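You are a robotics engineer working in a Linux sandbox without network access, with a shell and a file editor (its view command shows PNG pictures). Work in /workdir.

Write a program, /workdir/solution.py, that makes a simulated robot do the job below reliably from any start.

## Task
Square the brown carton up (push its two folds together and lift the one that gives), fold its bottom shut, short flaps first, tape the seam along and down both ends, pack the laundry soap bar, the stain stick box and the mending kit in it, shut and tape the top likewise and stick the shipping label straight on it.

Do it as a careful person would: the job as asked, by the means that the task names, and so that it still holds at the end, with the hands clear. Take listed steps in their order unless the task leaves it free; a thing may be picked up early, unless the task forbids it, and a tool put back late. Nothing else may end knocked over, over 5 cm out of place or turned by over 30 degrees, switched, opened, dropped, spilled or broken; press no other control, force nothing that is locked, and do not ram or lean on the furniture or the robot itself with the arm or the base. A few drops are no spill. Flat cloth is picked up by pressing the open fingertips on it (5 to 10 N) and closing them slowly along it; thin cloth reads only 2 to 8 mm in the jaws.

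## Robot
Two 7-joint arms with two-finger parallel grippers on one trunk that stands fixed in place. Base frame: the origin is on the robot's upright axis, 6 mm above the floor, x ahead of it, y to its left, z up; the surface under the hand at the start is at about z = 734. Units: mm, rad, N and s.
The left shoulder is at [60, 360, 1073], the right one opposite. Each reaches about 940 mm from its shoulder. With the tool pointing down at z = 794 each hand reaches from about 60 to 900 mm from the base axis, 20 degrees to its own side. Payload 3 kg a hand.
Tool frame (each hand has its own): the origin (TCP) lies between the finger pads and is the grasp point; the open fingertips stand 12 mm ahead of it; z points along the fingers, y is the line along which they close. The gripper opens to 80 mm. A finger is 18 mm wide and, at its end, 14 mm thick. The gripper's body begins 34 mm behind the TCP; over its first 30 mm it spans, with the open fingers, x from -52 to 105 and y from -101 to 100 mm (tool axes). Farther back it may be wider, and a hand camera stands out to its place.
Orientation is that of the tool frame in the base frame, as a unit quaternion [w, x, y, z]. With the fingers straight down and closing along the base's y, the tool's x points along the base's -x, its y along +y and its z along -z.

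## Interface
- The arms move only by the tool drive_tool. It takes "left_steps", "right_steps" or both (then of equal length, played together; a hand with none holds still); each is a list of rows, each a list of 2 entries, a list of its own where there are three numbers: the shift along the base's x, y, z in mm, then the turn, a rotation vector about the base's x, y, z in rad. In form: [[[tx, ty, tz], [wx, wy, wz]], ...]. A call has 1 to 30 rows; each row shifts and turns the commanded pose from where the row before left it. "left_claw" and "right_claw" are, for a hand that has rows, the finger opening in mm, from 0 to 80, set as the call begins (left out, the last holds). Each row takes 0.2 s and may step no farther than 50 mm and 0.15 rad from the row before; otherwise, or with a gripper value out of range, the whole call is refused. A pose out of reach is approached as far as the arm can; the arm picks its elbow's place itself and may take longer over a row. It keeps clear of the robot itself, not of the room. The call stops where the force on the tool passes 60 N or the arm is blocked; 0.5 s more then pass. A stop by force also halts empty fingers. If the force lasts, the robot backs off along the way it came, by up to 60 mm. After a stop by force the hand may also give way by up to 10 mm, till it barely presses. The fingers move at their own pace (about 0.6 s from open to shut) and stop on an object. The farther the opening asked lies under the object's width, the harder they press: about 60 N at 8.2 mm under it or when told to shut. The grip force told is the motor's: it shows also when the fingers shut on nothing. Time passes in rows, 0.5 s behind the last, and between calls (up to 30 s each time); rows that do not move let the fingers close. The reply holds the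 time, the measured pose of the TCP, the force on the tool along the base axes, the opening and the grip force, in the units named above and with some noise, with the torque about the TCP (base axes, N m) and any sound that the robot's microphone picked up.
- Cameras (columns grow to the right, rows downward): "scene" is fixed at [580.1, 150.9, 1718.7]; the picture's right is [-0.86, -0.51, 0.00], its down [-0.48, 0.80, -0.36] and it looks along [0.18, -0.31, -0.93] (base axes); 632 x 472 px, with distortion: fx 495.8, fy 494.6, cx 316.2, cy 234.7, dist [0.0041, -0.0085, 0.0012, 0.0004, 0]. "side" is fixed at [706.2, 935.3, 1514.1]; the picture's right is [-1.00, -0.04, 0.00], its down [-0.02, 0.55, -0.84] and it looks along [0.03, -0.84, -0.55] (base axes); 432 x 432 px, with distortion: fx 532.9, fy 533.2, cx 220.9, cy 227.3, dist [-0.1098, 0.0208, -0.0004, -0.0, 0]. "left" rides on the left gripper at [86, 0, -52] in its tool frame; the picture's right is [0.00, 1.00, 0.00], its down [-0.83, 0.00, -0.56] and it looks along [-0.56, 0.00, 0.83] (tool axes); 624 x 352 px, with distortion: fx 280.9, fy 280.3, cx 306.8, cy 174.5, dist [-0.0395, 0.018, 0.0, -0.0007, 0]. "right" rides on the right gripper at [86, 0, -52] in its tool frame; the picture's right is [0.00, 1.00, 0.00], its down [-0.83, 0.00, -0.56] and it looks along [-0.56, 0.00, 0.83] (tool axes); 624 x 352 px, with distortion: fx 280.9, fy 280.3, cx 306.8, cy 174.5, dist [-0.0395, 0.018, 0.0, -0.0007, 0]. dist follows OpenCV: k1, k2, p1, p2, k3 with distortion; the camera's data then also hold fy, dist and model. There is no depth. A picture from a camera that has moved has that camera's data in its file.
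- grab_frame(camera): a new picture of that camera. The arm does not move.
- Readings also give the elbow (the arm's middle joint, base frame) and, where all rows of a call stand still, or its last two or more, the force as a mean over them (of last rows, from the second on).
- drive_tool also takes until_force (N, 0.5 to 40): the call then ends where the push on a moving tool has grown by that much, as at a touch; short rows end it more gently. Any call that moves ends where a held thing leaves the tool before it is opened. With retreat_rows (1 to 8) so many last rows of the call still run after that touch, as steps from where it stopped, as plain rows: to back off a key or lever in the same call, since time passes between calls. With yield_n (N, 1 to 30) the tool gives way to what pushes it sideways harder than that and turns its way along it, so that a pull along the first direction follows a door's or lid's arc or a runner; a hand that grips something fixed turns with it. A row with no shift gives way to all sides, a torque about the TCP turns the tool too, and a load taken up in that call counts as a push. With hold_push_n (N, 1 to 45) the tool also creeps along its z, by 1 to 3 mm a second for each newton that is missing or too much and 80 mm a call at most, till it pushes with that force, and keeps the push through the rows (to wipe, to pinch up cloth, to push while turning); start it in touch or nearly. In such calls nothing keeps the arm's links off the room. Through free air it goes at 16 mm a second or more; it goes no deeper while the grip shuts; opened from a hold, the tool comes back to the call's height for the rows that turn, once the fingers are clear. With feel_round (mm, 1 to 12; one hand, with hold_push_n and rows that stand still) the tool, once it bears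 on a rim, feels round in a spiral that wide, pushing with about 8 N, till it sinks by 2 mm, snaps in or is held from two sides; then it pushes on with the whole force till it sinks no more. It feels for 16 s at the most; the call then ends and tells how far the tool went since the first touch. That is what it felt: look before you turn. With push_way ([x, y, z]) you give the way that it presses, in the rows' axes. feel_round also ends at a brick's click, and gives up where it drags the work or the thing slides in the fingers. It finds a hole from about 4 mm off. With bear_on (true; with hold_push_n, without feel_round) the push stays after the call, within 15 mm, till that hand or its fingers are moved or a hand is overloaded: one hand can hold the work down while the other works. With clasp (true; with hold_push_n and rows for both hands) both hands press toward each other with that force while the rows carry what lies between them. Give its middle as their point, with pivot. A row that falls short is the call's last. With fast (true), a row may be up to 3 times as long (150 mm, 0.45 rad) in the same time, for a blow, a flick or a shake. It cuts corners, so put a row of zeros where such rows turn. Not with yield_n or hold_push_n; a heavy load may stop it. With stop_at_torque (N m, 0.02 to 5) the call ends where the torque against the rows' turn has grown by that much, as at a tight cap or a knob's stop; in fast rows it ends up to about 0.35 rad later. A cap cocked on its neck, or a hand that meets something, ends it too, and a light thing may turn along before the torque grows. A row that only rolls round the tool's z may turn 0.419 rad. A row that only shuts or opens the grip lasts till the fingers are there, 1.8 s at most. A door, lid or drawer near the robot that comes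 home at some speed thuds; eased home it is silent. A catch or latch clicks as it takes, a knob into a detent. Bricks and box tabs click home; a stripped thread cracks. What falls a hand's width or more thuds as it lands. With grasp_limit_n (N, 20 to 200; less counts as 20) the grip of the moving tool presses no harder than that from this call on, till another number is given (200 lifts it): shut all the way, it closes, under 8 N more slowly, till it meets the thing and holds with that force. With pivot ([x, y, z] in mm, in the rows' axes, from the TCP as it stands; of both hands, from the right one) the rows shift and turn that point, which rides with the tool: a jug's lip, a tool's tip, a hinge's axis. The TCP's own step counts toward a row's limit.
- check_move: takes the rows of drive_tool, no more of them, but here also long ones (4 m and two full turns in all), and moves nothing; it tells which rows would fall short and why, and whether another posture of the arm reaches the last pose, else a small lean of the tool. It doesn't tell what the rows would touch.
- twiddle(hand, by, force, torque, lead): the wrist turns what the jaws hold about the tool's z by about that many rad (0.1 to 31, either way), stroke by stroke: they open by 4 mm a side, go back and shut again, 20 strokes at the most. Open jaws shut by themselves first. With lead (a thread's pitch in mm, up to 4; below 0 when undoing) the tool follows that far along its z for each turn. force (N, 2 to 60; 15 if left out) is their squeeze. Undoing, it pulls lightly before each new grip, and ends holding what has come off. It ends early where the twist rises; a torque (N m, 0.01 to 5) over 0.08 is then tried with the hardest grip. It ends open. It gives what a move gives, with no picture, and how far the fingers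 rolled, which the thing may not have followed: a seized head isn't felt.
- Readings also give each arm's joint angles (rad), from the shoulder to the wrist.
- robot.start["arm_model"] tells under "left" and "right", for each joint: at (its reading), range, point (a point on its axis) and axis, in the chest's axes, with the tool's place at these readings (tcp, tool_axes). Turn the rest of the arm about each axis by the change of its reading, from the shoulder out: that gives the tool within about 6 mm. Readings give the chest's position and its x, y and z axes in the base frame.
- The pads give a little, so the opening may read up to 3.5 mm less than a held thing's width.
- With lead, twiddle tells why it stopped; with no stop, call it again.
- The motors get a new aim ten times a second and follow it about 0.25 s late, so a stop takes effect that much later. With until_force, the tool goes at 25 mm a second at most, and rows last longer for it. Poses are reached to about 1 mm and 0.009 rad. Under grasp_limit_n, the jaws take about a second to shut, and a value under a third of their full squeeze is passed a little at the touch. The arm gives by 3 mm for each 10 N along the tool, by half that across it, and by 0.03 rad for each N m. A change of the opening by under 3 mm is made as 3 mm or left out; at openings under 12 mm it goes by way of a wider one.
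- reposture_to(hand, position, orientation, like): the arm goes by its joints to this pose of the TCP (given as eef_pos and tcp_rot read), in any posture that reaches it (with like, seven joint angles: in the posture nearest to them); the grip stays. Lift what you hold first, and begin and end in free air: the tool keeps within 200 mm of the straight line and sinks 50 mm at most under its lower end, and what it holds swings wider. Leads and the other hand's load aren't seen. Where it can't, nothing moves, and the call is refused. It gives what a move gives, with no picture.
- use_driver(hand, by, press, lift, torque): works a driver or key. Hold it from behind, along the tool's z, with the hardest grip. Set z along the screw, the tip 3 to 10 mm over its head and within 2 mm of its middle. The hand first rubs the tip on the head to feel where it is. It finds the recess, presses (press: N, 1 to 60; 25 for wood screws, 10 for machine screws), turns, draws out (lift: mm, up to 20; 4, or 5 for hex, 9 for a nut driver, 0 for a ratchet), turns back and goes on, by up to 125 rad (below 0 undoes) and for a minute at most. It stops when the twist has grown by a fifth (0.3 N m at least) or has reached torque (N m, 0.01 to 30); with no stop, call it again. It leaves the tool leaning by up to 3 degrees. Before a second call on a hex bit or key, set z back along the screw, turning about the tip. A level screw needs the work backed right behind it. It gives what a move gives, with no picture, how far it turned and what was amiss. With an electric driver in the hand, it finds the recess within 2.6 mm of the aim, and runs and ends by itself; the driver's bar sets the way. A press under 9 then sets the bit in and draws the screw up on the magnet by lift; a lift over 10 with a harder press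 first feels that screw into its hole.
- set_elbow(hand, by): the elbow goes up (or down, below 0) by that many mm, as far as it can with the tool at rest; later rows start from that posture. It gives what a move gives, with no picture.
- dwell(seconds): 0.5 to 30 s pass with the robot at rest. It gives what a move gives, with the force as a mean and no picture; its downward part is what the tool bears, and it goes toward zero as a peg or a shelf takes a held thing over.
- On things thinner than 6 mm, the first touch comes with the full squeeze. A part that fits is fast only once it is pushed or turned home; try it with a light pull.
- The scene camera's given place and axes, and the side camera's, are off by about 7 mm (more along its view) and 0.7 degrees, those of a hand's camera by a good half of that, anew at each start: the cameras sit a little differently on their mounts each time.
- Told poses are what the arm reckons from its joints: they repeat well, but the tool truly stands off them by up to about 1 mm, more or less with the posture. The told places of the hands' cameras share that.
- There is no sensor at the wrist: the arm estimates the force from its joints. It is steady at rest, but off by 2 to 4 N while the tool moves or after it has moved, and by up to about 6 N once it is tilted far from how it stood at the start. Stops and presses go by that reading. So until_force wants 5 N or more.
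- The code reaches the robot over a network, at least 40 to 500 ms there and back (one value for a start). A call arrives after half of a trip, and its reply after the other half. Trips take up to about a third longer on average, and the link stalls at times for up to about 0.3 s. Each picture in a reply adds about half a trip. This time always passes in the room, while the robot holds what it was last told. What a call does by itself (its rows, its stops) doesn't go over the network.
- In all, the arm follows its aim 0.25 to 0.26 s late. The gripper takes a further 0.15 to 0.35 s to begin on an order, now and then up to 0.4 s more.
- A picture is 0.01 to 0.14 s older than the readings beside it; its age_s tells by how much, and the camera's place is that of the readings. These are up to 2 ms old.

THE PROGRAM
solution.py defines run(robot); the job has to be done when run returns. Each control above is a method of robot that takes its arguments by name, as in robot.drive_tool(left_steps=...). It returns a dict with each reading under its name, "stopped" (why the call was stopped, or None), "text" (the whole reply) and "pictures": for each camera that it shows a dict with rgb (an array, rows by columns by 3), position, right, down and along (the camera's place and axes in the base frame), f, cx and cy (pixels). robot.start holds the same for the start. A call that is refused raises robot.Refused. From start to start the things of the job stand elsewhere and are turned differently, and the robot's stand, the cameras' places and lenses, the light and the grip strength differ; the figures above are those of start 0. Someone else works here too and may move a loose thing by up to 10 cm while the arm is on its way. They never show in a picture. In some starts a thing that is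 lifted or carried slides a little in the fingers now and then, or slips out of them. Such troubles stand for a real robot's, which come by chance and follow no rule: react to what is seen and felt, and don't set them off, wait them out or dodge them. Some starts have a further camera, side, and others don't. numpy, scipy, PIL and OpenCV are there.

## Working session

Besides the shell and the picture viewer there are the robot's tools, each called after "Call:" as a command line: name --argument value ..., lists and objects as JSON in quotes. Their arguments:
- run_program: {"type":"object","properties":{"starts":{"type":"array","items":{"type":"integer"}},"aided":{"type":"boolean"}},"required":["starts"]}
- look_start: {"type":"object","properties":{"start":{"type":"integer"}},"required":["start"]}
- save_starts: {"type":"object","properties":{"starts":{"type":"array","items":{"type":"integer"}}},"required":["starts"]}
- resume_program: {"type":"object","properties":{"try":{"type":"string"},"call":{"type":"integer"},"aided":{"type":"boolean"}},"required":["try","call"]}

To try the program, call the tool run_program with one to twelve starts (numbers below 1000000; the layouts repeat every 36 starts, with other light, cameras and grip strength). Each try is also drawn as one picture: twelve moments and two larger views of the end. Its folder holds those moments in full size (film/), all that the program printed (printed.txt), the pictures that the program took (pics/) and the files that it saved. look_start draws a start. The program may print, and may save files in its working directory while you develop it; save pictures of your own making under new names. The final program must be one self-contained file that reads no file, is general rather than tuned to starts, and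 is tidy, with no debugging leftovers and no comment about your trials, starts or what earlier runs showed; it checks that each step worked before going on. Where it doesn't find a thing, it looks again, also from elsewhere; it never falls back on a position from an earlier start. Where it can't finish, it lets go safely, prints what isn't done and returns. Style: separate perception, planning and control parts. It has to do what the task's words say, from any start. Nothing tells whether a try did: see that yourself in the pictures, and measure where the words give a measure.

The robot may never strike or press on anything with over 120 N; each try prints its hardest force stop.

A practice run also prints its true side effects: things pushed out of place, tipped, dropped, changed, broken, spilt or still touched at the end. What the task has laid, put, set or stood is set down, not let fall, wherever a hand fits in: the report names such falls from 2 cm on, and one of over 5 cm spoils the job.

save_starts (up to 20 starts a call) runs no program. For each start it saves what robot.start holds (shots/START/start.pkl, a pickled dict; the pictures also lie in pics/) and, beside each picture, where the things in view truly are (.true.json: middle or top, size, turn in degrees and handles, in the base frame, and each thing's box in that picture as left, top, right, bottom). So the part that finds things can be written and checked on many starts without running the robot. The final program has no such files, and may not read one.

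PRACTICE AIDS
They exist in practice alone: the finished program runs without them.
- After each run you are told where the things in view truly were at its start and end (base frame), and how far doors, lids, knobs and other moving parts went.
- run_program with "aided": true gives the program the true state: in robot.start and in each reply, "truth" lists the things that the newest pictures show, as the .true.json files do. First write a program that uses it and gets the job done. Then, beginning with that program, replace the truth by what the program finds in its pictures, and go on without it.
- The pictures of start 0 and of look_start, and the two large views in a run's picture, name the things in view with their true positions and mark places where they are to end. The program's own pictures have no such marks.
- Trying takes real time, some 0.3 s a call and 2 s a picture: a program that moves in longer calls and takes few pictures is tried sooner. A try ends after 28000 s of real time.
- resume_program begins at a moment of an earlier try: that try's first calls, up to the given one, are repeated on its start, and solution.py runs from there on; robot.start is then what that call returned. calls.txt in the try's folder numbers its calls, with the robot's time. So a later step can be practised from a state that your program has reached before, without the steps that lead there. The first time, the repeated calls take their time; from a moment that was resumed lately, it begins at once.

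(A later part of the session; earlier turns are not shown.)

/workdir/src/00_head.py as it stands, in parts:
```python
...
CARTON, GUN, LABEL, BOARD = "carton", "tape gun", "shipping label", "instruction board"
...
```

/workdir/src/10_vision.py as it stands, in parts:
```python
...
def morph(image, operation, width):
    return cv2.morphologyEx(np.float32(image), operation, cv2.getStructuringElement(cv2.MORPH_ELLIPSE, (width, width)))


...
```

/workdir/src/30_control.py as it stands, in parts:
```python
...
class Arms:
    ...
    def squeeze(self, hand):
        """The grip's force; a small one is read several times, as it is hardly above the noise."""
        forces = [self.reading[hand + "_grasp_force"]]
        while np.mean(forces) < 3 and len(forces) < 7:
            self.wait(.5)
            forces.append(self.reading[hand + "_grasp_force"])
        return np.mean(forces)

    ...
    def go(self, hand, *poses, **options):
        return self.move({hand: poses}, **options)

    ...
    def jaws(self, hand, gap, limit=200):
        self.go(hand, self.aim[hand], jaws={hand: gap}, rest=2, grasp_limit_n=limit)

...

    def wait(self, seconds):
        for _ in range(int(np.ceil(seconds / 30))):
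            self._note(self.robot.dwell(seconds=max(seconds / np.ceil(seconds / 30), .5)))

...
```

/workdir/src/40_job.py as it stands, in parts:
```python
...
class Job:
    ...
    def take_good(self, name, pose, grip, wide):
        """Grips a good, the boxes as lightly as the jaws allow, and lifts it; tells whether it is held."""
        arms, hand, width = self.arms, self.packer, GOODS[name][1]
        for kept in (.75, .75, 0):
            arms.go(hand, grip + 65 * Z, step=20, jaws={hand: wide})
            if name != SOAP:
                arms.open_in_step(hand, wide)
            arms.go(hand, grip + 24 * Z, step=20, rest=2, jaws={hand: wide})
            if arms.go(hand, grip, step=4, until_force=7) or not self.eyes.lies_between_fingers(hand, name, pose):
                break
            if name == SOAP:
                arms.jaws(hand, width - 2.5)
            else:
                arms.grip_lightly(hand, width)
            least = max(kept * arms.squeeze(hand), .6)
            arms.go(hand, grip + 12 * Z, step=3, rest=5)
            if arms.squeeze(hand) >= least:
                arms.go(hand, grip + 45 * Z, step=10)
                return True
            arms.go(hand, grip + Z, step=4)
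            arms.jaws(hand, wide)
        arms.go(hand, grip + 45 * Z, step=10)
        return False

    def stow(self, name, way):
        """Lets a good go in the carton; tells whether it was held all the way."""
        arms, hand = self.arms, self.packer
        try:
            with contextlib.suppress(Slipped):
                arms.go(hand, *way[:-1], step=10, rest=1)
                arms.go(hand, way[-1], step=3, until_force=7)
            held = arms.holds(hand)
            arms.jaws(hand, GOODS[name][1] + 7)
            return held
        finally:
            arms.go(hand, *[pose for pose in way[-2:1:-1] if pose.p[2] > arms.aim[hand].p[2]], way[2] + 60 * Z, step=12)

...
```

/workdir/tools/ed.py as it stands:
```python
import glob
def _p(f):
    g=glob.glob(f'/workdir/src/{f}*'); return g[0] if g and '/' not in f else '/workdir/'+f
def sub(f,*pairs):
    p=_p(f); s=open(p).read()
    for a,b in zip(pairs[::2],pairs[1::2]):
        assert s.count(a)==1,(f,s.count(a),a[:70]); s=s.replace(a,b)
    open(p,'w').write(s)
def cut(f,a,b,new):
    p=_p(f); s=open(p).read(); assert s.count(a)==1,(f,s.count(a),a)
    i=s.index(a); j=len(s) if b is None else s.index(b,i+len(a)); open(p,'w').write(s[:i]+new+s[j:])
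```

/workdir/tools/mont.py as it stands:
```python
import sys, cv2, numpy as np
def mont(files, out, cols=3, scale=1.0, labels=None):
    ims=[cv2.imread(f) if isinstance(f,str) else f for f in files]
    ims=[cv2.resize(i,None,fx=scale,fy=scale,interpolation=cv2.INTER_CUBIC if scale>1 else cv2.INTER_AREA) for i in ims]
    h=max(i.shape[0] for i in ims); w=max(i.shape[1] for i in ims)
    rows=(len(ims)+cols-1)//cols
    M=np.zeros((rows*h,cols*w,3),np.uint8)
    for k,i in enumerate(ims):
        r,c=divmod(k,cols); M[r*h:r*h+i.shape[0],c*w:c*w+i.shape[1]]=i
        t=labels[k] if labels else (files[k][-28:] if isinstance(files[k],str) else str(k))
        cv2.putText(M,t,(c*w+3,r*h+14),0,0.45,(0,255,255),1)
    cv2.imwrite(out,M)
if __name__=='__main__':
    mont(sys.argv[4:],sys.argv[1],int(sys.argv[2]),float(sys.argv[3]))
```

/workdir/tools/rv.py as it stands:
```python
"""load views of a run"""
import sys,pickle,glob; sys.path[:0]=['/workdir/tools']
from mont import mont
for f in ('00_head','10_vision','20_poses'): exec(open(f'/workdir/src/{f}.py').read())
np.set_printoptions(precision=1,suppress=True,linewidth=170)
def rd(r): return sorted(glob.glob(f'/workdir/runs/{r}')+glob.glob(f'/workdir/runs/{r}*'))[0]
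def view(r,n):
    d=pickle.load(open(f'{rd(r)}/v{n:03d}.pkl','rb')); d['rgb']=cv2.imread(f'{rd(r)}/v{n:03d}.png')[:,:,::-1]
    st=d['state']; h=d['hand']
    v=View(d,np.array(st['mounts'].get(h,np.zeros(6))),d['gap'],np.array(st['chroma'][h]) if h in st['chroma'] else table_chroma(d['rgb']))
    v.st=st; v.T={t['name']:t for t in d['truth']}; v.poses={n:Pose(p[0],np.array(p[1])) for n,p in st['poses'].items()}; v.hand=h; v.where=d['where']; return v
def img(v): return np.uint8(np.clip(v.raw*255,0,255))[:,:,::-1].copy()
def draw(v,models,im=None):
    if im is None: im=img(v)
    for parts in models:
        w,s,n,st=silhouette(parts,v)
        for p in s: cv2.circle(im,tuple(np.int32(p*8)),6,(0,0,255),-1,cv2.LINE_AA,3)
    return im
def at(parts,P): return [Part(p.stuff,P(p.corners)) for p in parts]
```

```bash
cd /workdir && grep -n "STEP\|seen_in_carton\|!!\|short_flap_angle\|gather\|look_inside\|pack_good ->\|stow " runs/104_start82/log.txt | sed -n '/STEP 7/,$p' | sed 's/ q[-0-9.,]*//g' | cut -c1-230 | head -70
```

```text
247:=== STEP 7 pack the goods call 202 real 665s cpu 35s
335:[280] 721s jaws<stow  |r 606,-304,781 F0,-0,0 g42.9
346:     seen_in_carton stain 903 (-40.0, -4.0)
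347:     seen_in_carton stain 903 (-40.0, -4.0)
390:[325] 822s jaws<stow  |r 606,-254,816 F1,-1,-0 g57.0
401:     seen_in_carton laund 1062 (16.0, 64.0)
402:     seen_in_carton stain 891 (-40.0, -6.0)
403:     seen_in_carton laund 1062 (16.0, 64.0)
405:[337] 850s travel<gather  |r 616,-273,1006 F0,0,-1 g56.0
406:[338] 855s gather<pack  |r 606,-264,804 F1,-0,-0 g56.0
407:[339] 856s press<gather  |r 606,-264,803 F1,-1,-0 g56.0
408:[340] 858s press<gather  |r 606,-264,801 F1,0,1 g56.0
409:[341] 859s press<gather  |r 606,-264,800 F1,1,1 g56.0
410:[342] 860s press<gather  |r 606,-264,799 F-1,2,2 g56.0
411:[343] 862s press<gather  |r 606,-264,798 F-1,2,1 g56.0
412:[344] 863s press<gather  |r 606,-264,797 F0,0,0 g56.0
413:[345] 864s press<gather  |r 606,-264,796 F1,0,0 g56.0
414:[346] 866s press<gather  |r 606,-264,796 F1,1,2 g55.9
415:[347] 867s press<gather  |r 606,-264,796 F0,0,3 g55.9
416:[348] 868s press<gather  |r 606,-264,796 F-0,0,5 g55.8
417:[349] 870s jaws<gather  |r 607,-264,796 F-2,-2,7 g13.3/0.6
418:[350] 875s gather<pack  |r 615,-273,1006 F0,0,-1 g13.2
422:     seen_in_carton stain 899 (-38.0, -4.0)
423:     seen_in_carton laund 0 
515:[441] 1036s jaws<stow  |r 606,-278,810 F2,1,-1 g58.9
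526:     seen_in_carton mendi 1378 (-24.0, 32.0)
527:=== STEP 8 fold the top's short flaps call 451 real 1064s cpu 46s
540:     short_flap_angle -> 79 
541:     short_flap_angle -> 92 
556:     short_flap_angle -> 81 
557:     short_flap_angle -> 101 
572:     short_flap_angle -> 81 
573:     short_flap_angle -> 104 
588:     short_flap_angle -> 81 
589:     short_flap_angle -> 105 
590:=== STEP 9 fold the top's long flaps call 501 real 1259s cpu 50s
611:  !! Stopped stopped in row 4 (right hand): the force on the tool passed its limit at 72 N (the reading
614:    print(f'=== STEP {k} {steps[k][0]} call {spy.n} real {time.time()-t0:.0f}s cpu {time.process_time():.0f}s'); steps[k][1]()
```

```bash
cd /workdir && N=70 ./lg 104_start86 'STEP 11' | cut -c1-200 | grep -v "_cross\|smooth_label"
```

```text
=== STEP 11 stick the label on call 607 real 1413s cpu 58s
[609] 1338s travel |l 686,-13,976 F0,1,-0 |r 380,-601,1075 F1,2,0
[610] snap<look PIC left carto:718,-93,795/-10/t90 fb=90 lb=90 rb=90 bt=90 ft=90 lt=94 rt=90 lw=88 rw=88
     find shipping label -> 776.9,-13.3,11.2 
     labelling -> 0 
[612] 1344s travel |l 684,-33,836 F-2,3,9 g24.0
[613] 1345s travel |l 684,-33,836 F1,2,13 g24.0
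[614] 1347s take_label |l 720,-29,836 F-24,4,16 g25.0/2.7
[615] 1349s jaws |l 730,-25,836 F-1,1,13 g0.0/17.8
[616] 1353s take_label |l 712,-26,917 F1,2,-2 g0.0/17.7
[618] 1357s travel |l 694,-131,945 F0,2,0 g0.0/17.3
[619] 1358s travel |l 694,-132,950 F0,1,-0 g0.0/17.9
[621] 1363s travel |r 742,-217,1134 F0,2,0
[622] 1364s travel |r 744,-216,1132 F-0,1,0
[623] snap<look PIC right carto:769,-95,795/-14/t90 bb=90 fb=90 lb=90 bt=90 ft=90 lt=93 rt=90 bw=92 lw=88
     held_label -> None 
[625] 1368s travel |r 669,-259,1109 F-0,3,-0
[626] snap<look PIC right carto:769,-95,795/-14/t90 bb=90 fb=90 lb=90 bt=90 ft=90 lt=93 rt=90 bw=92 lw=88
     held_label -> None 
[627] 1370s jaws |l 694,-132,950 F2,2,-0 g19.8
[629] 1377s travel |l 685,-13,979 F-1,0,1 g79.7 |r 381,-600,1074 F-1,2,-1
[630] snap<look PIC left carto:769,-95,795/-14/t90 bb=90 fb=90 lb=90 bt=90 ft=90 lt=93 rt=90 bw=92 lw=88
     find shipping label -> 778.7,-13.8,11.9 
     labelling -> 0 
[632] 1383s travel |l 684,-34,835 F1,1,1 g23.7
[633] 1385s take_label |l 732,-24,834 F2,2,2 g23.7
[634] 1387s jaws |l 732,-23,834 F4,1,2 g0.3/22.5
[635] 1392s take_label |l 712,-27,923 F2,0,2 g0.3/22.9
[637] 1395s travel |l 693,-132,950 F2,1,0 g0.3/23.4
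[639] 1400s travel |r 743,-216,1132 F0,3,-0
[640] snap<look PIC right carto:818,-104,795/-23/t90 bb=90 fb=90 lb=90 bt=90 ft=90 lt=93 rt=90 bw=92 lw=88
     held_label -> 3.0,0.4,-1.1 
[641] 1406s lay_label |l 676,-129,879 F2,0,2 g0.3/22.8
     steadying_beside -> (100 45) 
[643] 1410s travel |r 770,-273,902 F1,1,1
[644] 1413s lay_label |r 770,-273,862 F-4,1,18 g79.0
[645] 1415s jaws |l 675,-129,880 F2,1,-0 g14.4
[646] 1421s lay_label |l 632,-120,888 F3,-0,2 g14.4
[647] 1423s lay_label |l 632,-120,888 F3,-0,2 g14.4
[648] 1424s jaws |l 632,-120,888 F3,-1,1 g0.0/16.6
[649] 1426s lay_label |l 633,-120,937 F0,1,0 g0.0/15.4 |r 770,-273,904 F0,1,0
[651] 1430s travel |l 580,-29,1107 F-0,1,-1 g0.0/16.2 |r 580,-328,1106 F-0,-0,-0
[652] snap<look PIC left carto:819,-105,795/-23/t90 bb=90 fb=90 lb=90 bt=90 ft=90 lt=93 rt=90 bw=92 lw=88
[653] snap<look PIC right carto:819,-105,795/-23/t90 bb=90 fb=90 lb=90 bt=90 ft=90 lt=93 rt=90 bw=92 lw=88
     fit_standing -> (788.9,-185.3,-23.2 -2.46 []) 
     laid_label -> 709.4,-134.6,-10.3 
[654] 1433s jaws |l 580,-29,1107 F-0,1,-1
     smoothing -> (right 0) 
[656] 1440s travel |l 380,460,1074 F0,0,1 |r 746,-141,906 F-2,1,-1 g24.3
```

```bash
cd /workdir && ./py tools/mont.py /tmp/m.png 2 1 runs/104_start82/v{335,354,451}.png runs/104_start86/v610.png 2>&1 | tail -1; ls runs/104_start82/v3*.png runs/104_start82/v4*.png; sed -n '/^def seen_in_carton/,/^def [a-z]/p' src/10_vision.py; sed -n '/def taping_place/,/def packing_place/p' src/25_plan.py; sed -n 340,423p runs/104_start82/log.txt | grep "PIC\|stow\|close_up" | sed 's/ q[-0-9.,]*//g' | cut -c1-230
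```

```text
runs/104_start82/v303.png
runs/104_start82/v306.png
runs/104_start82/v309.png
runs/104_start82/v312.png
runs/104_start82/v316.png
runs/104_start82/v322.png
runs/104_start82/v335.png
runs/104_start82/v353.png
runs/104_start82/v356.png
runs/104_start82/v394.png
runs/104_start82/v432.png
runs/104_start82/v451.png
runs/104_start82/v461.png
runs/104_start82/v462.png
runs/104_start82/v474.png
runs/104_start82/v475.png
runs/104_start82/v487.png
runs/104_start82/v488.png
def seen_in_carton(name, view, carton):
    """Where a view into the open carton shows that good: points 2 mm apart, in the carton's frame.

    The boxes differ from the card by their hue, pale under glare, the soap by being a sharply bright patch of its own shape.
    """
    def shaped_like_soap(points):
        short, long = sorted(cv2.minAreaRect(np.float32(points[:, :2]))[1])
        return 26 < short < 60 and 80 < long < 110 and 4 * len(points) > .85 * short * long

    grid = np.stack(np.meshgrid(np.arange(-120, 121, 2.), np.arange(-90, 91, 2.), [42]), -1)[:, :, 0]
    red, green, blue = np.moveaxis(np.log(view.at(view.rgb, carton(grid)) + .03), -1, 0)
    tints = {STICK: green - red, KIT: np.minimum(blue, red + .3) - green}
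    if name == SOAP:
        warm = morph(np.maximum(*tints.values()) > .1, cv2.MORPH_CLOSE, 15) == 0
        found = [patch for level in np.median(red) + np.arange(.2, 1.5, .05)
                 for patch in patches(warm & (red > level), grid) if shaped_like_soap(patch)]
        found = [patch for patch in found if sum(np.linalg.norm(other.mean(0) - patch.mean(0)) < 8 for other in found) > 4]
    else:
        pale = (tints[name] > -.04) & (tints[name] == np.maximum(*tints.values()))
        found = [patch[:, :3] for patch in patches(pale, np.dstack([grid, tints[name]]))
                 if len(patch) > 250 and np.sum(patch[:, 3] > .06) > 30]
    return found[0] if found else grid[0, :0]
    def taping_place(self, height):
        """Where the carton stands, seam toward the robot, to have its long flaps shut and taped."""
        hold, grip = self.gun_grip_apart()

        def beside_gun(pose):
            strokes = [self._footprint(pose), Stroke("left", [pose @ straddling(height + 80), pose @ steadying("left", height)])]
            strokes += [Stroke(hand, [pose @ on_long_flap(hand, height, angle) for angle in (-20, 95)], 60) for hand in HANDS]
            if height == OPEN_HEIGHT:
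                return strokes + self._tumble_strokes(pose, flat(*pose.p, 0), self.STANDING, 1, self.FLIP_CONTACTS[0], -65)[1:]
            return strokes + [Stroke("left", [(pose + Z * height) @ step for step in laying(0)[::6]], 0)]

        def cost_of(pose):
            room = min(self._room_beside(pose, height + 50, grip), self.room_left_by(GUN, self.scene.poses[GUN], beside_gun(pose)))
            return self._place_cost(pose, self.STANDING) + shortfall(room, 20)

        def best(places):
            shoulder = Box(Pose(self.arms["right"].points[1]), (0, 0, -350), (0, 0, 50), girth)
            places = [pose + X * max(over - 18, 0) for pose in places if (over := self.scene.overhang(pose, self.STANDING)) < 48]
            costs = {pose: cost for pose in places if np.isfinite(cost := cost_of(pose))}
            crowding = costs and dict(zip(costs, self._crowding([pose + Z * height for pose in costs], hold, grip)))
            return self.choose(costs, lambda pose: [self.tape_stroke(pose, height, hold)] + beside_gun(pose),
                               self.scene.obstacles(CARTON, GUN) + [shoulder], lambda pose: costs[pose] + crowding[pose])

        for girth, yaws, pitch in ((105, range(-30, 21, 10), 30), (100, range(-25, 21, 5), 15), (80, range(-25, 21, 5), 15)):
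            if plan := best(self._places(yaws, (150, 210), pitch)):
                return best([plan.option @ flat(x, y, 0, rad(yaw)) for x, y, yaw in block((0, -10, 10), (0, -15, 15), (0, -5, 5))])
        return None

    def gun_grip_apart(self):
        carton = self.scene.poses.pop(CARTON)
        plan = self.gun_grip()
        self.scene.poses[CARTON] = carton
        if plan is None:
            raise Failure("the tape gun is out of reach")
        return plan.option, plan.strokes[0]

    def _room_beside(self, carton, height, stroke):
        box = Box(carton, (-HALF_LONG, -HALF_WIDE, 0), (HALF_LONG, HALF_WIDE, height))
        return self._hand_room(stroke, *stacked([stroke.poses]), [box]).min()

    def packing_place(self):
[290] snap<look PIC right carto:732,-278,793/-90/t90 soap:786,20,758/3 stick:616,-307,765/2/t7 kit:624,56,755/157 label:812,120,816/-88 bb=90 fb=90 rb=90 bw=92 lw=88 rw=88
[303] snap<look PIC left carto:732,-278,793/-90/t90 soap:745,20,758/5 stick:616,-307,765/2/t7 kit:624,56,755/157 label:812,120,816/-88 feede:838,121,779/-88 bb=90 fb=90 lb=90 bw=92 lw=88
[306] snap<look PIC left carto:732,-278,793/-90/t90 soap:745,20,758/5 stick:616,-307,765/2/t7 kit:624,56,755/157 label:812,120,816/-88 feede:838,121,779/-88 bb=90 fb=90 lb=90 bw=92 lw=88
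[309] snap<look PIC left carto:732,-278,793/-90/t90 soap:745,20,758/5 stick:616,-307,765/2/t7 kit:624,56,755/157 label:812,120,816/-88 feede:838,121,779/-88 lb=90 lw=88 rw=88
[312] snap<pack_good PIC right carto:732,-278,793/-90/t90 soap:745,20,758/5 stick:616,-307,765/2/t7 kit:624,56,755/157 label:812,120,816/-88 feede:838,121,779/-88 bb=90 fb=90 lb=90 rb=90 bw=92 lw=88
[316] snap<lies_between_fingers PIC right carto:732,-278,793/-90/t90 soap:745,20,758/5 stick:616,-307,765/2/t7 kit:624,56,755/157 label:812,120,816/-88 feede:838,121,779/-88 bb=90 fb=90 lb=90 rb=90 bw=92 lw=88
     close_up laund  1,-0,-1 0,0,0 0.74
[322] snap<hangs_well PIC right carto:732,-278,793/-90/t90 soap:629,-273,974/0/t32 stick:616,-307,765/2/t7 kit:624,56,755/157 label:812,120,816/-88 bb=90 fb=90 lb=90 bw=92 lw=88 rw=88
     close_up laund L -15,0,-11 0,29,-0 0.68
[323] 818s stow<pack_good  |r 606,-254,820 F-1,-2,4 g50.2/5.1
[324] 820s stow<pack_good  |r 606,-254,816 F0,1,-1 g50.0/4.3 stopped in row 4 (right hand): the force on the tool changed by as much as was asked; the commanded pose now lies on the row's line, as far along as t
[325] 822s jaws<stow  |r 606,-254,816 F1,-1,-0 g57.0
[326] 826s stow<pack_good  |r 608,-273,989 F-1,1,-0 g57.0
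[335] snap<look PIC right carto:732,-281,793/-91/t90 soap:609,-243,765/0 stick:616,-308,765/1/t7 kit:624,56,755/157 label:812,120,816/-88 bb=90 fb=90 lb=90 bw=92 lw=88 rw=88
[353] snap<look PIC right carto:733,-280,793/-91/t90 soap:610,-247,765/2/t9 stick:617,-306,765/0/t7 kit:624,56,755/157 label:812,120,816/-88 bb=90 fb=90 rb=90 bw=92 lw=88 rw=88
```

```bash
cd /workdir && ./py tools/mont.py /tmp/m.png 2 1 runs/104_start82/v{322,335,353,451}.png runs/104_start86/v{610,630}.png; sed -n '/def lies_between_fingers/,/def seek/p' src/30_control.py;  sed -n '/^def close_up/,/^def [a-z]/p' src/10_vision.py; sed -n 376,390p runs/104_start82/log.txt | sed 's/ q[-0-9.,]*//g' | cut -c1-130; grep -h "close_up laund L" runs/10[234]*/log.txt | sort | cut -c20-70 | paste - - -
```

```text
    def lies_between_fingers(self, hand, name, pose):
        view = self.snap(hand)
        seen, fill = close_up(name, pose, view, lifted=False)
        return (fill > .3 and rows_between(seen, pose, 8, .1) < 1) or not self._new_doubt(pose, view)

    def hangs_well(self, hand, name, pose):
        seen, fill = close_up(name, pose, self.snap(hand), lifted=True)
        return fill < .5 or rows_between(seen, pose, 22, .5) < 1

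    def seek(self, name):
def close_up(name, pose, view, lifted):
    """The likeliest pose of a good between the fingers, near the expected one, and how well it is filled."""
    def moved(values):
        return pose @ Pose(values[:3], turn(values[3:]))

    def model(values):
        return [part.moved(moved(values)) for part in PARTS[name]]

    guesses = [(0, 0, -15 * np.sin(sag), 0, sag, 0) for sag in (0, .25, .5)[:3 if lifted else 1]]
    values = search(model, guesses, (3, 1, 2, 0, .08, 0) if lifted else (2, 2, 1, 0, 0, .04), [view])
    return moved(values), filled(model(values), [view])


def held_label(root, views):
[313] 793s take_good<pack_good  |r 722,18,840 F2,-1,-1 g69.9
[314] 795s take_good<pack_good  |r 722,17,799 F0,1,1 g69.9
[315] 797s take_good<pack_good  |r 720,18,775 F1,0,1 g69.9
[316] snap<lies_between_fingers PIC right carto:732,-278,793/-90/t90 soap:745,20,758/5 stick:616,-307,765/2/t7 kit:624,56,755/157 
     close_up laund  1,-0,-1 0,0,0 0.74
[317] 803s jaws<take_good  |r 720,18,775 F1,0,0 g50.0/4.6
[318] 806s take_good<pack_good  |r 720,18,787 F0,2,-1 g50.0/4.6
[319] 808s take_good<pack_good  |r 721,18,819 F1,-0,-2 g50.0/4.5
[320] 811s _cross<travel  |r 615,-274,1020 F1,2,-2 g50.0/4.3
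[321] 813s travel<pack_good  |r 614,-273,1006 F-1,2,-3 g50.0/4.4
[322] snap<hangs_well PIC right carto:732,-278,793/-90/t90 soap:629,-273,974/0/t32 stick:616,-307,765/2/t7 kit:624,56,755/157 labe
     close_up laund L -15,0,-11 0,29,-0 0.68
[323] 818s stow<pack_good  |r 606,-254,820 F-1,-2,4 g50.2/5.1
[324] 820s stow<pack_good  |r 606,-254,816 F0,1,-1 g50.0/4.3 stopped in row 4 (right hand): the force on the tool changed by as mu
[325] 822s jaws<stow  |r 606,-254,816 F1,-1,-0 g57.0
 L -0,-0,-0 -0,1,-0 0.79	 L -0,0,-1 0,3,0 0.85	 L -0,2,-0 0,3,-0 0.83
 L -1,-0,-2 -0,1,-0 0.49	 L -1,-0,-2 0,1,0 0.43	 L -1,0,-0 -0,2,0 0.55
 L -1,0,-4 -0,4,0 0.60	 L -15,0,-11 0,29,-0 0.68	 L -2,-0,1 0,3,0 0.84
 L -2,-1,3 -0,10,-0 0.51	 L -3,-2,8 -0,24,-0 0.49	 L -3,0,-3 -0,6,0 0.70
 L -3,0,-8 -0,8,-0 0.77	 L -3,1,-8 0,10,0 0.84	 L -3,1,1 0,11,0 0.53
 L -3,2,-2 -0,11,0 0.71	 L -4,0,-2 0,14,-0 0.75	 L -6,-0,-4 -0,15,-0 0.75
 L 0,-0,0 0,5,0 0.84	 L 0,-0,4 0,7,0 0.70	 L 0,-2,-2 0,1,0 0.83
 L 0,-2,1 0,0,0 0.82	 L 0,0,-0 -0,1,-0 0.86	 L 0,0,-1 -0,2,-0 0.84
 L 0,0,-1 0,0,0 0.83	 L 0,0,-3 -0,1,-0 0.81	 L 0,0,4 -0,10,0 0.75
 L 0,0,4 0,12,0 0.79	 L 0,0,5 0,8,0 0.80	 L 0,1,-2 -0,4,0 0.81
 L 0,1,0 0,3,0 0.74	 L 0,1,1 0,4,0 0.86	 L 1,0,6 -0,9,0 0.81
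 L 1,1,-2 0,2,0 0.85	 L 8,-5,12 0,-9,-0 0.58	
```

View /tmp/m.png

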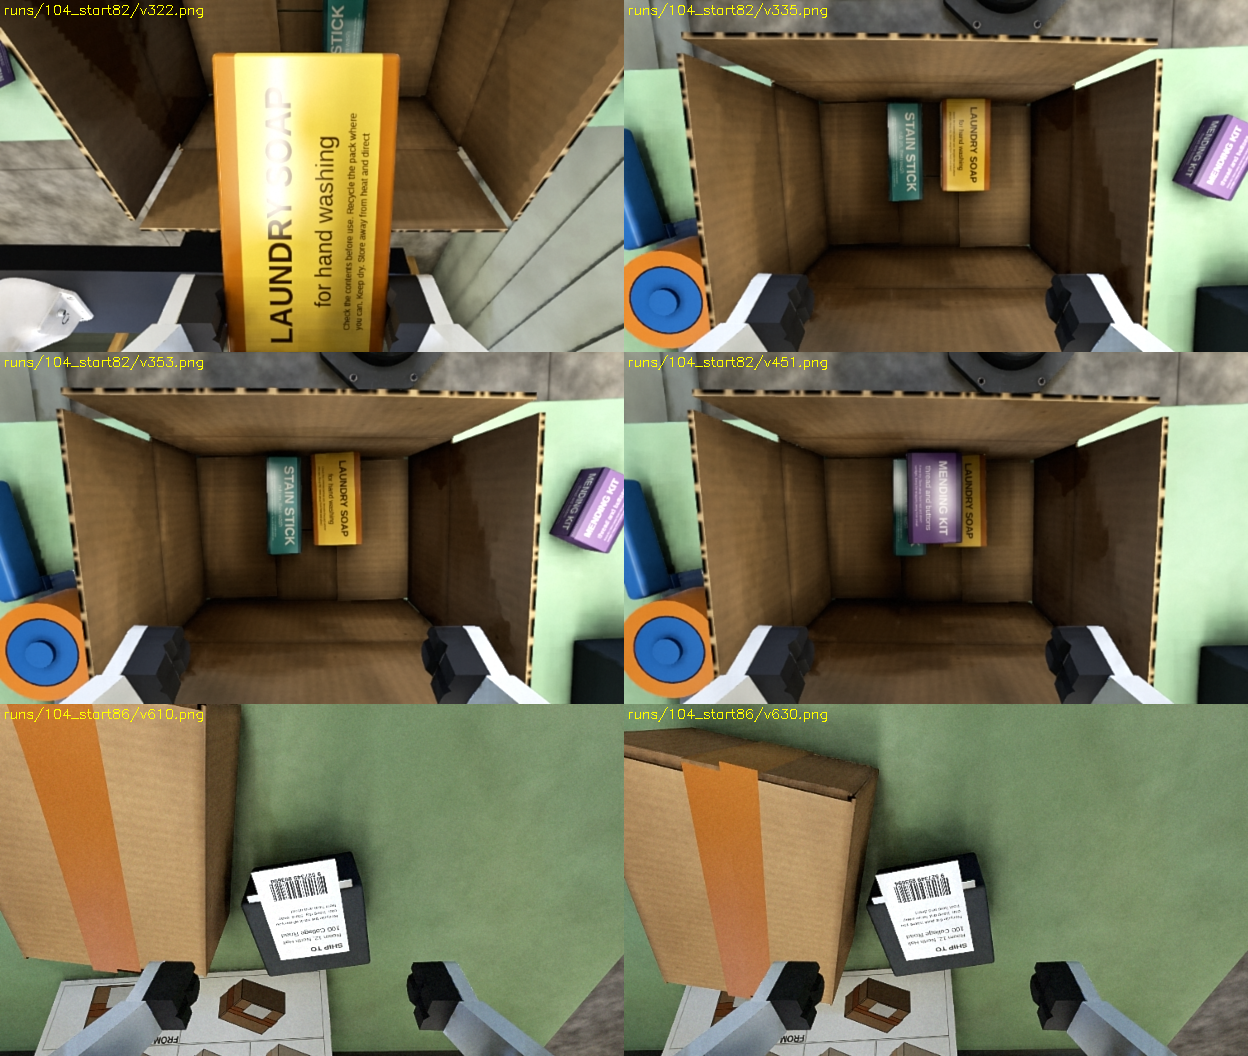

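```bash
cd /workdir && sed -n '525,556p;590,611p' runs/104_start82/log.txt | sed 's/ q[-0-9.,]*//g' | grep -v _cross | cut -c1-210;  ./py tools/mont.py /tmp/m.png 2 1 runs/104_start82/v{461,462}.png
```

```text
[451] snap<look PIC right carto:733,-280,793/-91/t90 soap:610,-247,765/2/t9 stick:617,-306,765/0/t7 kit:607,-278,796/1 label:812,120,816/-88 bb=90 fb=90 lb=90 bw=92 lw=88 rw=88
     seen_in_carton mendi 1378 (-24.0, 32.0)
=== STEP 8 fold the top's short flaps call 451 real 1064s cpu 46s
[453] 1063s travel<fold_short_flaps  |l 629,-81,970 F1,1,0 g80.0 |r 661,-482,971 F0,-1,-0 g79.9
[454] 1065s fold_short_flaps  |l 629,-82,910 F-2,3,0 g80.0 |r 661,-482,912 F-1,0,2 g79.9
[455] 1070s fold_short_flaps  |l 629,-148,828 F-0,-9,16 g80.0/0.5 |r 661,-421,820 F-1,4,4 g80.0
[456] 1077s wait<fold_short_flaps dwell |l 629,-148,828 F0,-9,16 g80.0 |r 661,-421,820 F-1,3,3 g80.0
[457] 1079s fold_short_flaps  |l 629,-146,887 F0,1,-0 g80.0 |r 661,-418,889 F2,-1,1 g79.9
[458] 1080s fold_short_flaps  |l 629,-145,977 F0,2,-0 g80.0 |r 661,-418,979 F-0,-1,-1 g79.9
[460] 1087s travel<look  |l 519,-133,1104 F1,2,0 g80.0 |r 521,-431,1105 F1,1,-0 g79.9
[461] snap<look PIC left carto:732,-277,793/-91/t90 soap:610,-242,765/2 stick:616,-303,765/0/t7 kit:606,-272,796/0 label:812,120,816/-88 bb=90 lb=90 rb=90 lt=79 rt=91 bw=92 lw=88 rw=88
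[462] snap<look PIC right carto:732,-277,793/-91/t90 soap:610,-242,765/2 stick:616,-303,765/0/t7 kit:606,-272,796/0 label:812,120,816/-88 bb=90 lb=90 rb=90 lt=79 rt=91 bw=92 lw=88 rw=88
     fit_standing -> (645.8,-280.1,89.6 -0.48 [-2.69  1.44]) 
     short_flap_angle -> 79 
     short_flap_angle -> 92 
[464] 1094s travel<fold_short_flaps  |l 633,-79,968 F1,0,1 g80.0 |r 659,-479,970 F-0,2,0 g79.9
[465] 1095s travel<fold_short_flaps  |l 633,-79,968 F1,0,0 g80.0 |r 659,-482,971 F2,2,-1 g79.9
[466] 1096s fold_short_flaps  |l 633,-79,908 F1,1,0 g80.0 |r 659,-482,911 F1,-0,0 g79.9
[467] 1102s fold_short_flaps  |l 632,-143,827 F1,-9,18 g80.0 |r 659,-424,817 F-0,4,3 g80.0
[468] 1112s wait<fold_short_flaps dwell |l 632,-143,827 F1,-9,18 g80.0 |r 659,-424,817 F-0,4,3 g80.0/0.5
[469] 1114s fold_short_flaps  |l 632,-143,885 F-1,1,0 g80.0 |r 659,-418,888 F1,-1,-2 g79.9
[470] 1116s fold_short_flaps  |l 632,-142,975 F1,1,1 g80.0 |r 659,-418,978 F-1,-0,-0 g79.9
[472] 1122s travel<look  |l 521,-130,1102 F-0,0,0 g80.0 |r 522,-431,1104 F0,2,-1 g79.9
[473] 1124s travel<look  |l 520,-130,1104 F1,0,-1 g80.0 |r 521,-430,1104 F-0,1,0 g79.9
[474] snap<look PIC left carto:731,-272,793/-91/t90 soap:609,-237,765/2 stick:616,-297,765/0/t7 kit:606,-266,796/0 label:812,120,816/-88 bb=90 lb=90 rb=90 lt=80 rt=101 bw=92 lw=88 rw=88
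[475] snap<look PIC right carto:731,-272,793/-91/t90 soap:609,-237,765/2 stick:616,-297,765/0/t7 kit:606,-266,796/0 label:812,120,816/-88 bb=90 lb=90 rb=90 lt=80 rt=101 bw=92 lw=88 rw=88
     fit_standing -> (645.1,-274.4,89.0 -0.61 [-2.69  1.55]) 
     short_flap_angle -> 81 
=== STEP 9 fold the top's long flaps call 501 real 1259s cpu 50s
     taping_place -> 684.4,-52.7,-10.0 5s
[503] 1252s travel<swing_to  |l 380,460,1070 F1,1,-2 g80.0 |r 559,-259,970 F-0,1,-0 g49.9
[504] 1253s travel<swing_to  |l 380,460,1072 F2,2,-2 g80.0 |r 559,-259,970 F-0,1,-1 g49.9
[505] 1255s swing_to<fold_long_flaps  |r 559,-259,915 F-0,0,0 g49.9
[506] 1257s jaws<swing_to  |r 559,-259,915 F-2,0,-1 g3.4/22.3
[507] 1264s swing_to<fold_long_flaps  |r 671,-139,921 F-1,-0,-4 g3.4/21.9
[508] 1266s swing_to<fold_long_flaps  |r 670,-138,915 F-2,-0,-4 g3.4/21.7
[509] 1268s jaws<swing_to  |r 670,-138,915 F-1,-0,-2 g40.4
[510] 1269s swing_to<fold_long_flaps  |r 670,-139,975 F0,-0,-1 g40.4
[512] 1277s travel<look  |l 558,96,1105 F0,1,-2 g80.0 |r 560,-203,1103 F0,2,-2 g80.0
[513] snap<look PIC left carto:695,33,794/-10/t90 soap:641,-83,765/83 stick:702,-85,765/81/t7 kit:669,-90,796/81 label:812,120,816/-88 bb=90 fb=90 lb=90 lt=80 rt=105 bw=92 lw=88 rw=88
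[514] snap<look PIC right carto:695,33,794/-10/t90 soap:641,-83,765/83 stick:702,-85,765/81/t7 kit:669,-90,796/81 label:812,120,816/-88 bb=90 fb=90 lb=90 lt=80 rt=105 bw=92 lw=88 rw=88
     fit_standing -> (683.0,-53.3,-10.4 -3.17 [0.87 0.48]) 
[516] 1284s travel<fold_long_flaps  |l 707,76,907 F2,0,0 g60.0 |r 660,-183,905 F0,-1,-2 g60.0
[517] 1285s travel<fold_long_flaps  |l 707,76,907 F2,0,0 g60.0 |r 659,-182,907 F-1,1,0 g60.0
[518] 1287s fold_long_flaps  |l 702,30,916 F8,31,4 g60.0 |r 674,-133,920 F-4,-26,14 g60.0
[519] 1289s fold_long_flaps  |l 707,32,903 F4,4,-2 g60.0 |r 678,-130,918 F-3,-5,5 g60.0 stopped in row 4 (right hand): the force on the tool passed its limit at 72 N (the readings are from after the stop); the 
  !! Stopped stopped in row 4 (right hand): the force on the tool passed its limit at 72 N (the reading
```

View /tmp/m.png

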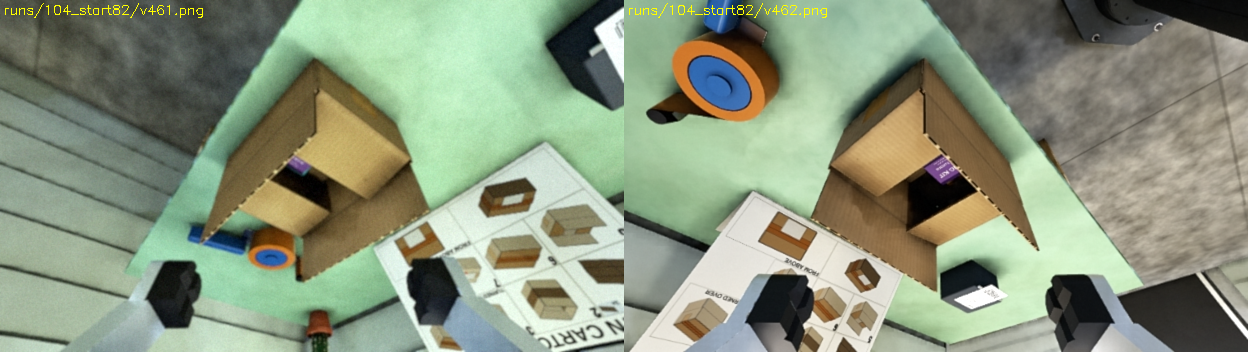

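```bash
cd /workdir && cat tools/inside.py; grep -h "seen_in_carton laund" runs/10[0-4]*/log.txt | awk '{print ($3==0?"none":"seen")}' | sort | uniq -c; grep -c "jaws<gather" runs/10[2-4]*/log.txt | grep -v ":0"; grep -h -A1 "close_up laund  " runs/10[2-4]*/log.txt | grep -o "g[0-9.]*/[0-9.]*" | tr '\n' ' '
```

```text
from rv import *
import re,sys
ims=[]
for r in sorted(sum([glob.glob(f'/workdir/runs/{a}*') for a in sys.argv[1:]],[])):
    t=open(r+'/log.txt').read(); r=r.split('/')[-1]
    for n in re.findall(r'\[(\d+)\] snap<look PIC[^\n]*\n +(?:new|seen)_in_carton',t)+re.findall(r'STEP 7.*\n(?:.*\n){2,4}\[(\d+)\] snap<look',t):
        v=view(r,int(n)); C=v.poses[CARTON]; o=[]; im=img(v)
        for name,c in zip(GOODS,((0,0,255),(255,0,0),(255,255,255))):
            g=seen_in_carton(name,v,C); T=v.T.get(name); l=T and C.local(vec(*T['centre']))
            inn=T and abs(l[0])<120 and abs(l[1])<85
            if len(g) or inn: o.append(f"{name[:5]} {len(g)} "+(f"{g[:,0].min():.0f}..{g[:,0].max():.0f}" if len(g) else '')+(f" T{l[0]-GOODS[name][1]/2:.0f}..{l[0]+GOODS[name][1]/2:.0f}" if inn else ' FALSE'))
        print(r[:3],r[9:],n,' | '.join(o))
     11 none
     69 seen
runs/104_start82/log.txt:1
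g49.9/18.7 g49.9/20.5 g50.0/18.2 g49.7/19.5 g49.8/19.4 g49.9/19.7 g49.8/19.4 g49.9/20.8 g50.0/18.4 g49.8/17.2 g49.9/18.7 g50.0/19.8 g49.8/17.9 g49.9/18.1 g49.8/20.5 g49.6/19.6 g49.6/25.6 g49.9/17.8 g50.0/19.2 g49.6/19.3 g49.8/17.1 g49.8/20.5 g49.7/18.9 g49.9/18.5 g50.1/4.6 g49.9/18.4 g50.0/18.4 g49.8/20.4 g49.8/19.8 g49.8/20.0 g49.9/21.1 g50.2/20.2 g50.0/4.6 g49.7/20.1 g49.6/16.8 g49.8/21.1 g49.9/18.8 g49.9/18.8 
```

```bash
cd /workdir && ./py tools/inside.py 09 10 2>&1 > /tmp/in.txt; wc -l /tmp/in.txt; grep -E "laund 0|stain 0|mendi 0|FALSE" /tmp/in.txt | grep -v "mendi [1-9]"
```

```text
158 /tmp/in.txt
093 59 395 stain 714 6..40 T7..43 | laund 0  T-48..2
102 37 349 stain 670 -42..-8 T-45..-9 | laund 0  T-3..47
103 72 230 laund 0  T-48..2
103 72 324 stain 689 4..38 T3..39 | laund 0  T-49..1
103 95 343 stain 733 8..44 T11..47 | laund 0  T-48..2
104 82 353 stain 899 -38..-4 T-42..-6 | laund 0  T10..60
```

```bash
cd /workdir && cat > /tmp/s.py <<'E'
from rv import *
import re
rows=[l.split() for l in open('/tmp/in.txt')]
sel=[r for r in rows if 'laund' in r and 'mendi' not in r]
bad=[r for r in sel if r[r.index('laund')+1]=='0']; good=[r for r in sel if r not in bad][::5][:10]
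T=[]
for r in bad+good:
    v=view(f'{r[0]}_start{r[1]}',int(r[2])); C=v.poses[CARTON]
    grid = np.stack(np.meshgrid(np.arange(-120, 121, 2.), np.arange(-90, 91, 2.), [42]), -1)[:, :, 0]
    rgb=v.at(v.rgb,C(grid)); R,G,B=np.moveaxis(np.log(rgb+.03),-1,0)
    t=(R+G)/2-B; t=t-np.median(t)
    T.append(np.hstack([rgb[:,:,::-1]*255,np.dstack([np.clip(128+t*200,0,255)]*3)]))
while len(T)%4: T.append(T[0]*0)
cv2.imwrite('/tmp/m.png',cv2.resize(np.vstack([np.hstack(T[k:k+4]) for k in range(0,len(T),4)]).astype(np.uint8),None,fx=1.4,fy=1.4))
E
./py /tmp/s.py
```

```text
(no output)
```

View /tmp/m.png

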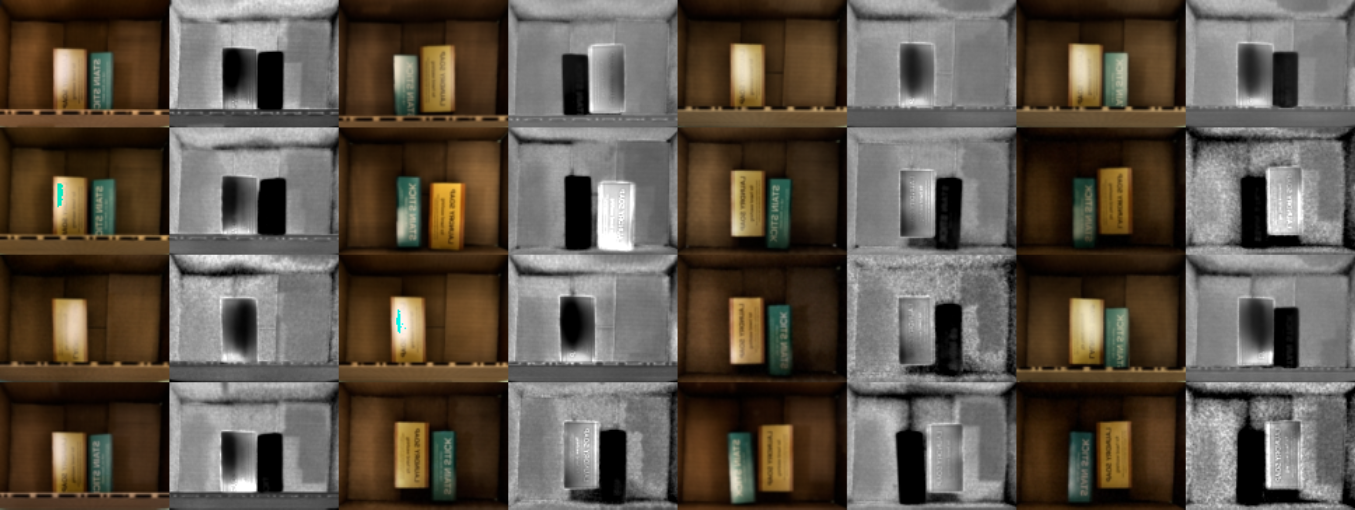

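```bash
cd /workdir && cat > /tmp/e.py <<'E'
from ed import *
sub('10_vision','26 < short < 60 and 80 < long < 110','26 < short < 60 and 46 < long < 110',
'''        warm = morph(np.maximum(*tints.values()) > .1, cv2.MORPH_CLOSE, 15) == 0
''','''        warm = (morph(np.maximum(*tints.values()) > .1, cv2.MORPH_CLOSE, 15) == 0) & (abs(grid[..., 1]) < 56)
''')
sub('40_job','''                arms.jaws(hand, width - 2.5)
''','''                arms.grip_firmly(hand, width)
''','''                arms.go(hand, way[-1], step=3, until_force=7)
''','''                if arms.go(hand, way[-1], step=3, until_force=7):
                    arms.go(hand, way[-1] + Z * (arms.aim[hand].p - way[-1].p), step=3, twist=.05)
''')
sub('30_control','''    def wait(self, seconds):''','''    def grip_firmly(self, hand, width):
        self.jaws(hand, width - 2.5)
        if self.squeeze(hand) < 10:
            self.jaws(hand, width - 7)

    def wait(self, seconds):''')
E
./py /tmp/e.py; ./py tools/inside.py 09 10 2>&1 > /tmp/in2.txt; grep -E "laund 0|stain 0|mendi 0|FALSE" /tmp/in2.txt | grep -v "mendi [1-9]"; grep FALSE /tmp/in2.txt; grep -o "laund [1-9][^|]*" /tmp/in2.txt | sed 's/\.\./ /g; s/T//' | awk '{d=$3-$5; e=$4-$6; if (d*d>25||e*e>25) print}'; sed -n '/def round_carton/,$p' src/30_control.py
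```

```text
093 39 358 laund 1220 48..104 FALSE
093 39 437 stain 868 -42..-8 T-43..-7 | laund 1169 50..104 FALSE
093 39 358 laund 1220 48..104 FALSE
093 39 437 stain 868 -42..-8 T-43..-7 | laund 1169 50..104 FALSE
laund 1220 48 104 FALSE
laund 1169 50 104 FALSE
laund 568 -12 40 -5 45 
laund 381 6 40 -2 48 
laund 557 -8 46 -1 49 
laund 1420 -120 -64 -46 4
laund 1524 -120 -62 -51 -1 
laund 1171 -120 -64 -6 44
laund 1107 -12 46 -3 47 
laund 1149 -102 -52 -45 5 
laund 919 -110 -62 -4 46 
laund 1199 -120 -62 -3 47
laund 863 62 104 -4 46 
    def round_carton(self, height):
        """A view of the carton from each hand's side."""
        return self.look(self.scene.poses[CARTON].p + Z * height, {"left": (-50, -35, -65), "right": (50, 35, 65)}, 48, 430)

    def measure_standing(self, height, long_flaps=(), short_flaps=()):
        """Updates the standing carton's place from new views; the flaps' angles are as expected."""
        for _ in range(2):
            views = self.round_carton(height / 2 + 30)
            found = fit_standing(views, self.scene.poses[CARTON], height, long_flaps, short_flaps)
            if found:
                top = height + FLAP * cos(min(found.long_flaps, default=90))
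                self.scene.set_carton(found.pose, (2 * HALF_LONG, 2 * HALF_WIDE, top))
                return found, views
        raise Failure("the carton does not stand as it should")

    def laid_label(self):
        return laid_label(self.measure_standing(SHUT_HEIGHT)[1], self.scene.poses[CARTON])

    def taped(self, height):
        """Whether tape shows all along the seam and down both ends."""
        views = self.measure_standing(height)[1]
        carton = self.scene.poses[CARTON]
        for end in (-1, 1):
            azimuths = np.degrees(carton.yaw) + 90 * (1 + end) - end * vec(0, 20, 40)
            views += self.look(carton(end * HALF_LONG, 0, height - 25), {"right": azimuths}, 56, 210)
        return min(tape_cover(views, carton, height)) > .8
```

```bash
cd /workdir && cat > /tmp/e.py <<'E'
from ed import *
sub('10_vision','(abs(grid[..., 1]) < 56)','(grid[..., 1] < 56)','46 < long < 110','56 < long < 110')
E
./py /tmp/e.py; ./py tools/inside.py 07 08 09 10 2>&1 > /tmp/in2.txt; wc -l /tmp/in2.txt; grep -E "laund 0|stain 0|mendi 0|FALSE" /tmp/in2.txt | grep -v "mendi [1-9]"; grep -o "laund [1-9][^|]*" /tmp/in2.txt | sed 's/\.\./ /g; s/T//' | awk '{d=$3-$5; e=$4-$6; if (d*d>25||e*e>25) print}'
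```

```text
Traceback (most recent call last):
  File "/workdir/tools/inside.py", line 5, in <module>
    t=open(r+'/log.txt').read(); r=r.split('/')[-1]
      ~~~~^^^^^^^^^^^^^^
FileNotFoundError: [Errno 2] No such file or directory: '/workdir/runs/070_start3/log.txt'
0 /tmp/in2.txt
```

```bash
cd /workdir && ./py tools/inside.py 08 09 10 2>&1 > /tmp/in2.txt; wc -l /tmp/in2.txt; grep -E "laund 0|stain 0|mendi 0|FALSE" /tmp/in2.txt | grep -v "mendi [1-9]"; grep -v mendi /tmp/in2.txt | grep -o "laund [1-9][^|]*"  | sed 's/\.\./ /g; s/T//' | awk '{d=$3-$5; e=$4-$6; if (d*d>25||e*e>25) print}'
```

```text
185 /tmp/in2.txt
093 39 358 laund 1220 48..104 FALSE
093 39 437 stain 868 -42..-8 T-43..-7 | laund 1169 50..104 FALSE
laund 1220 48 104 FALSE
laund 1169 50 104 FALSE
laund 1171 -120 -64 -6 44
laund 1199 -120 -62 -3 47
```

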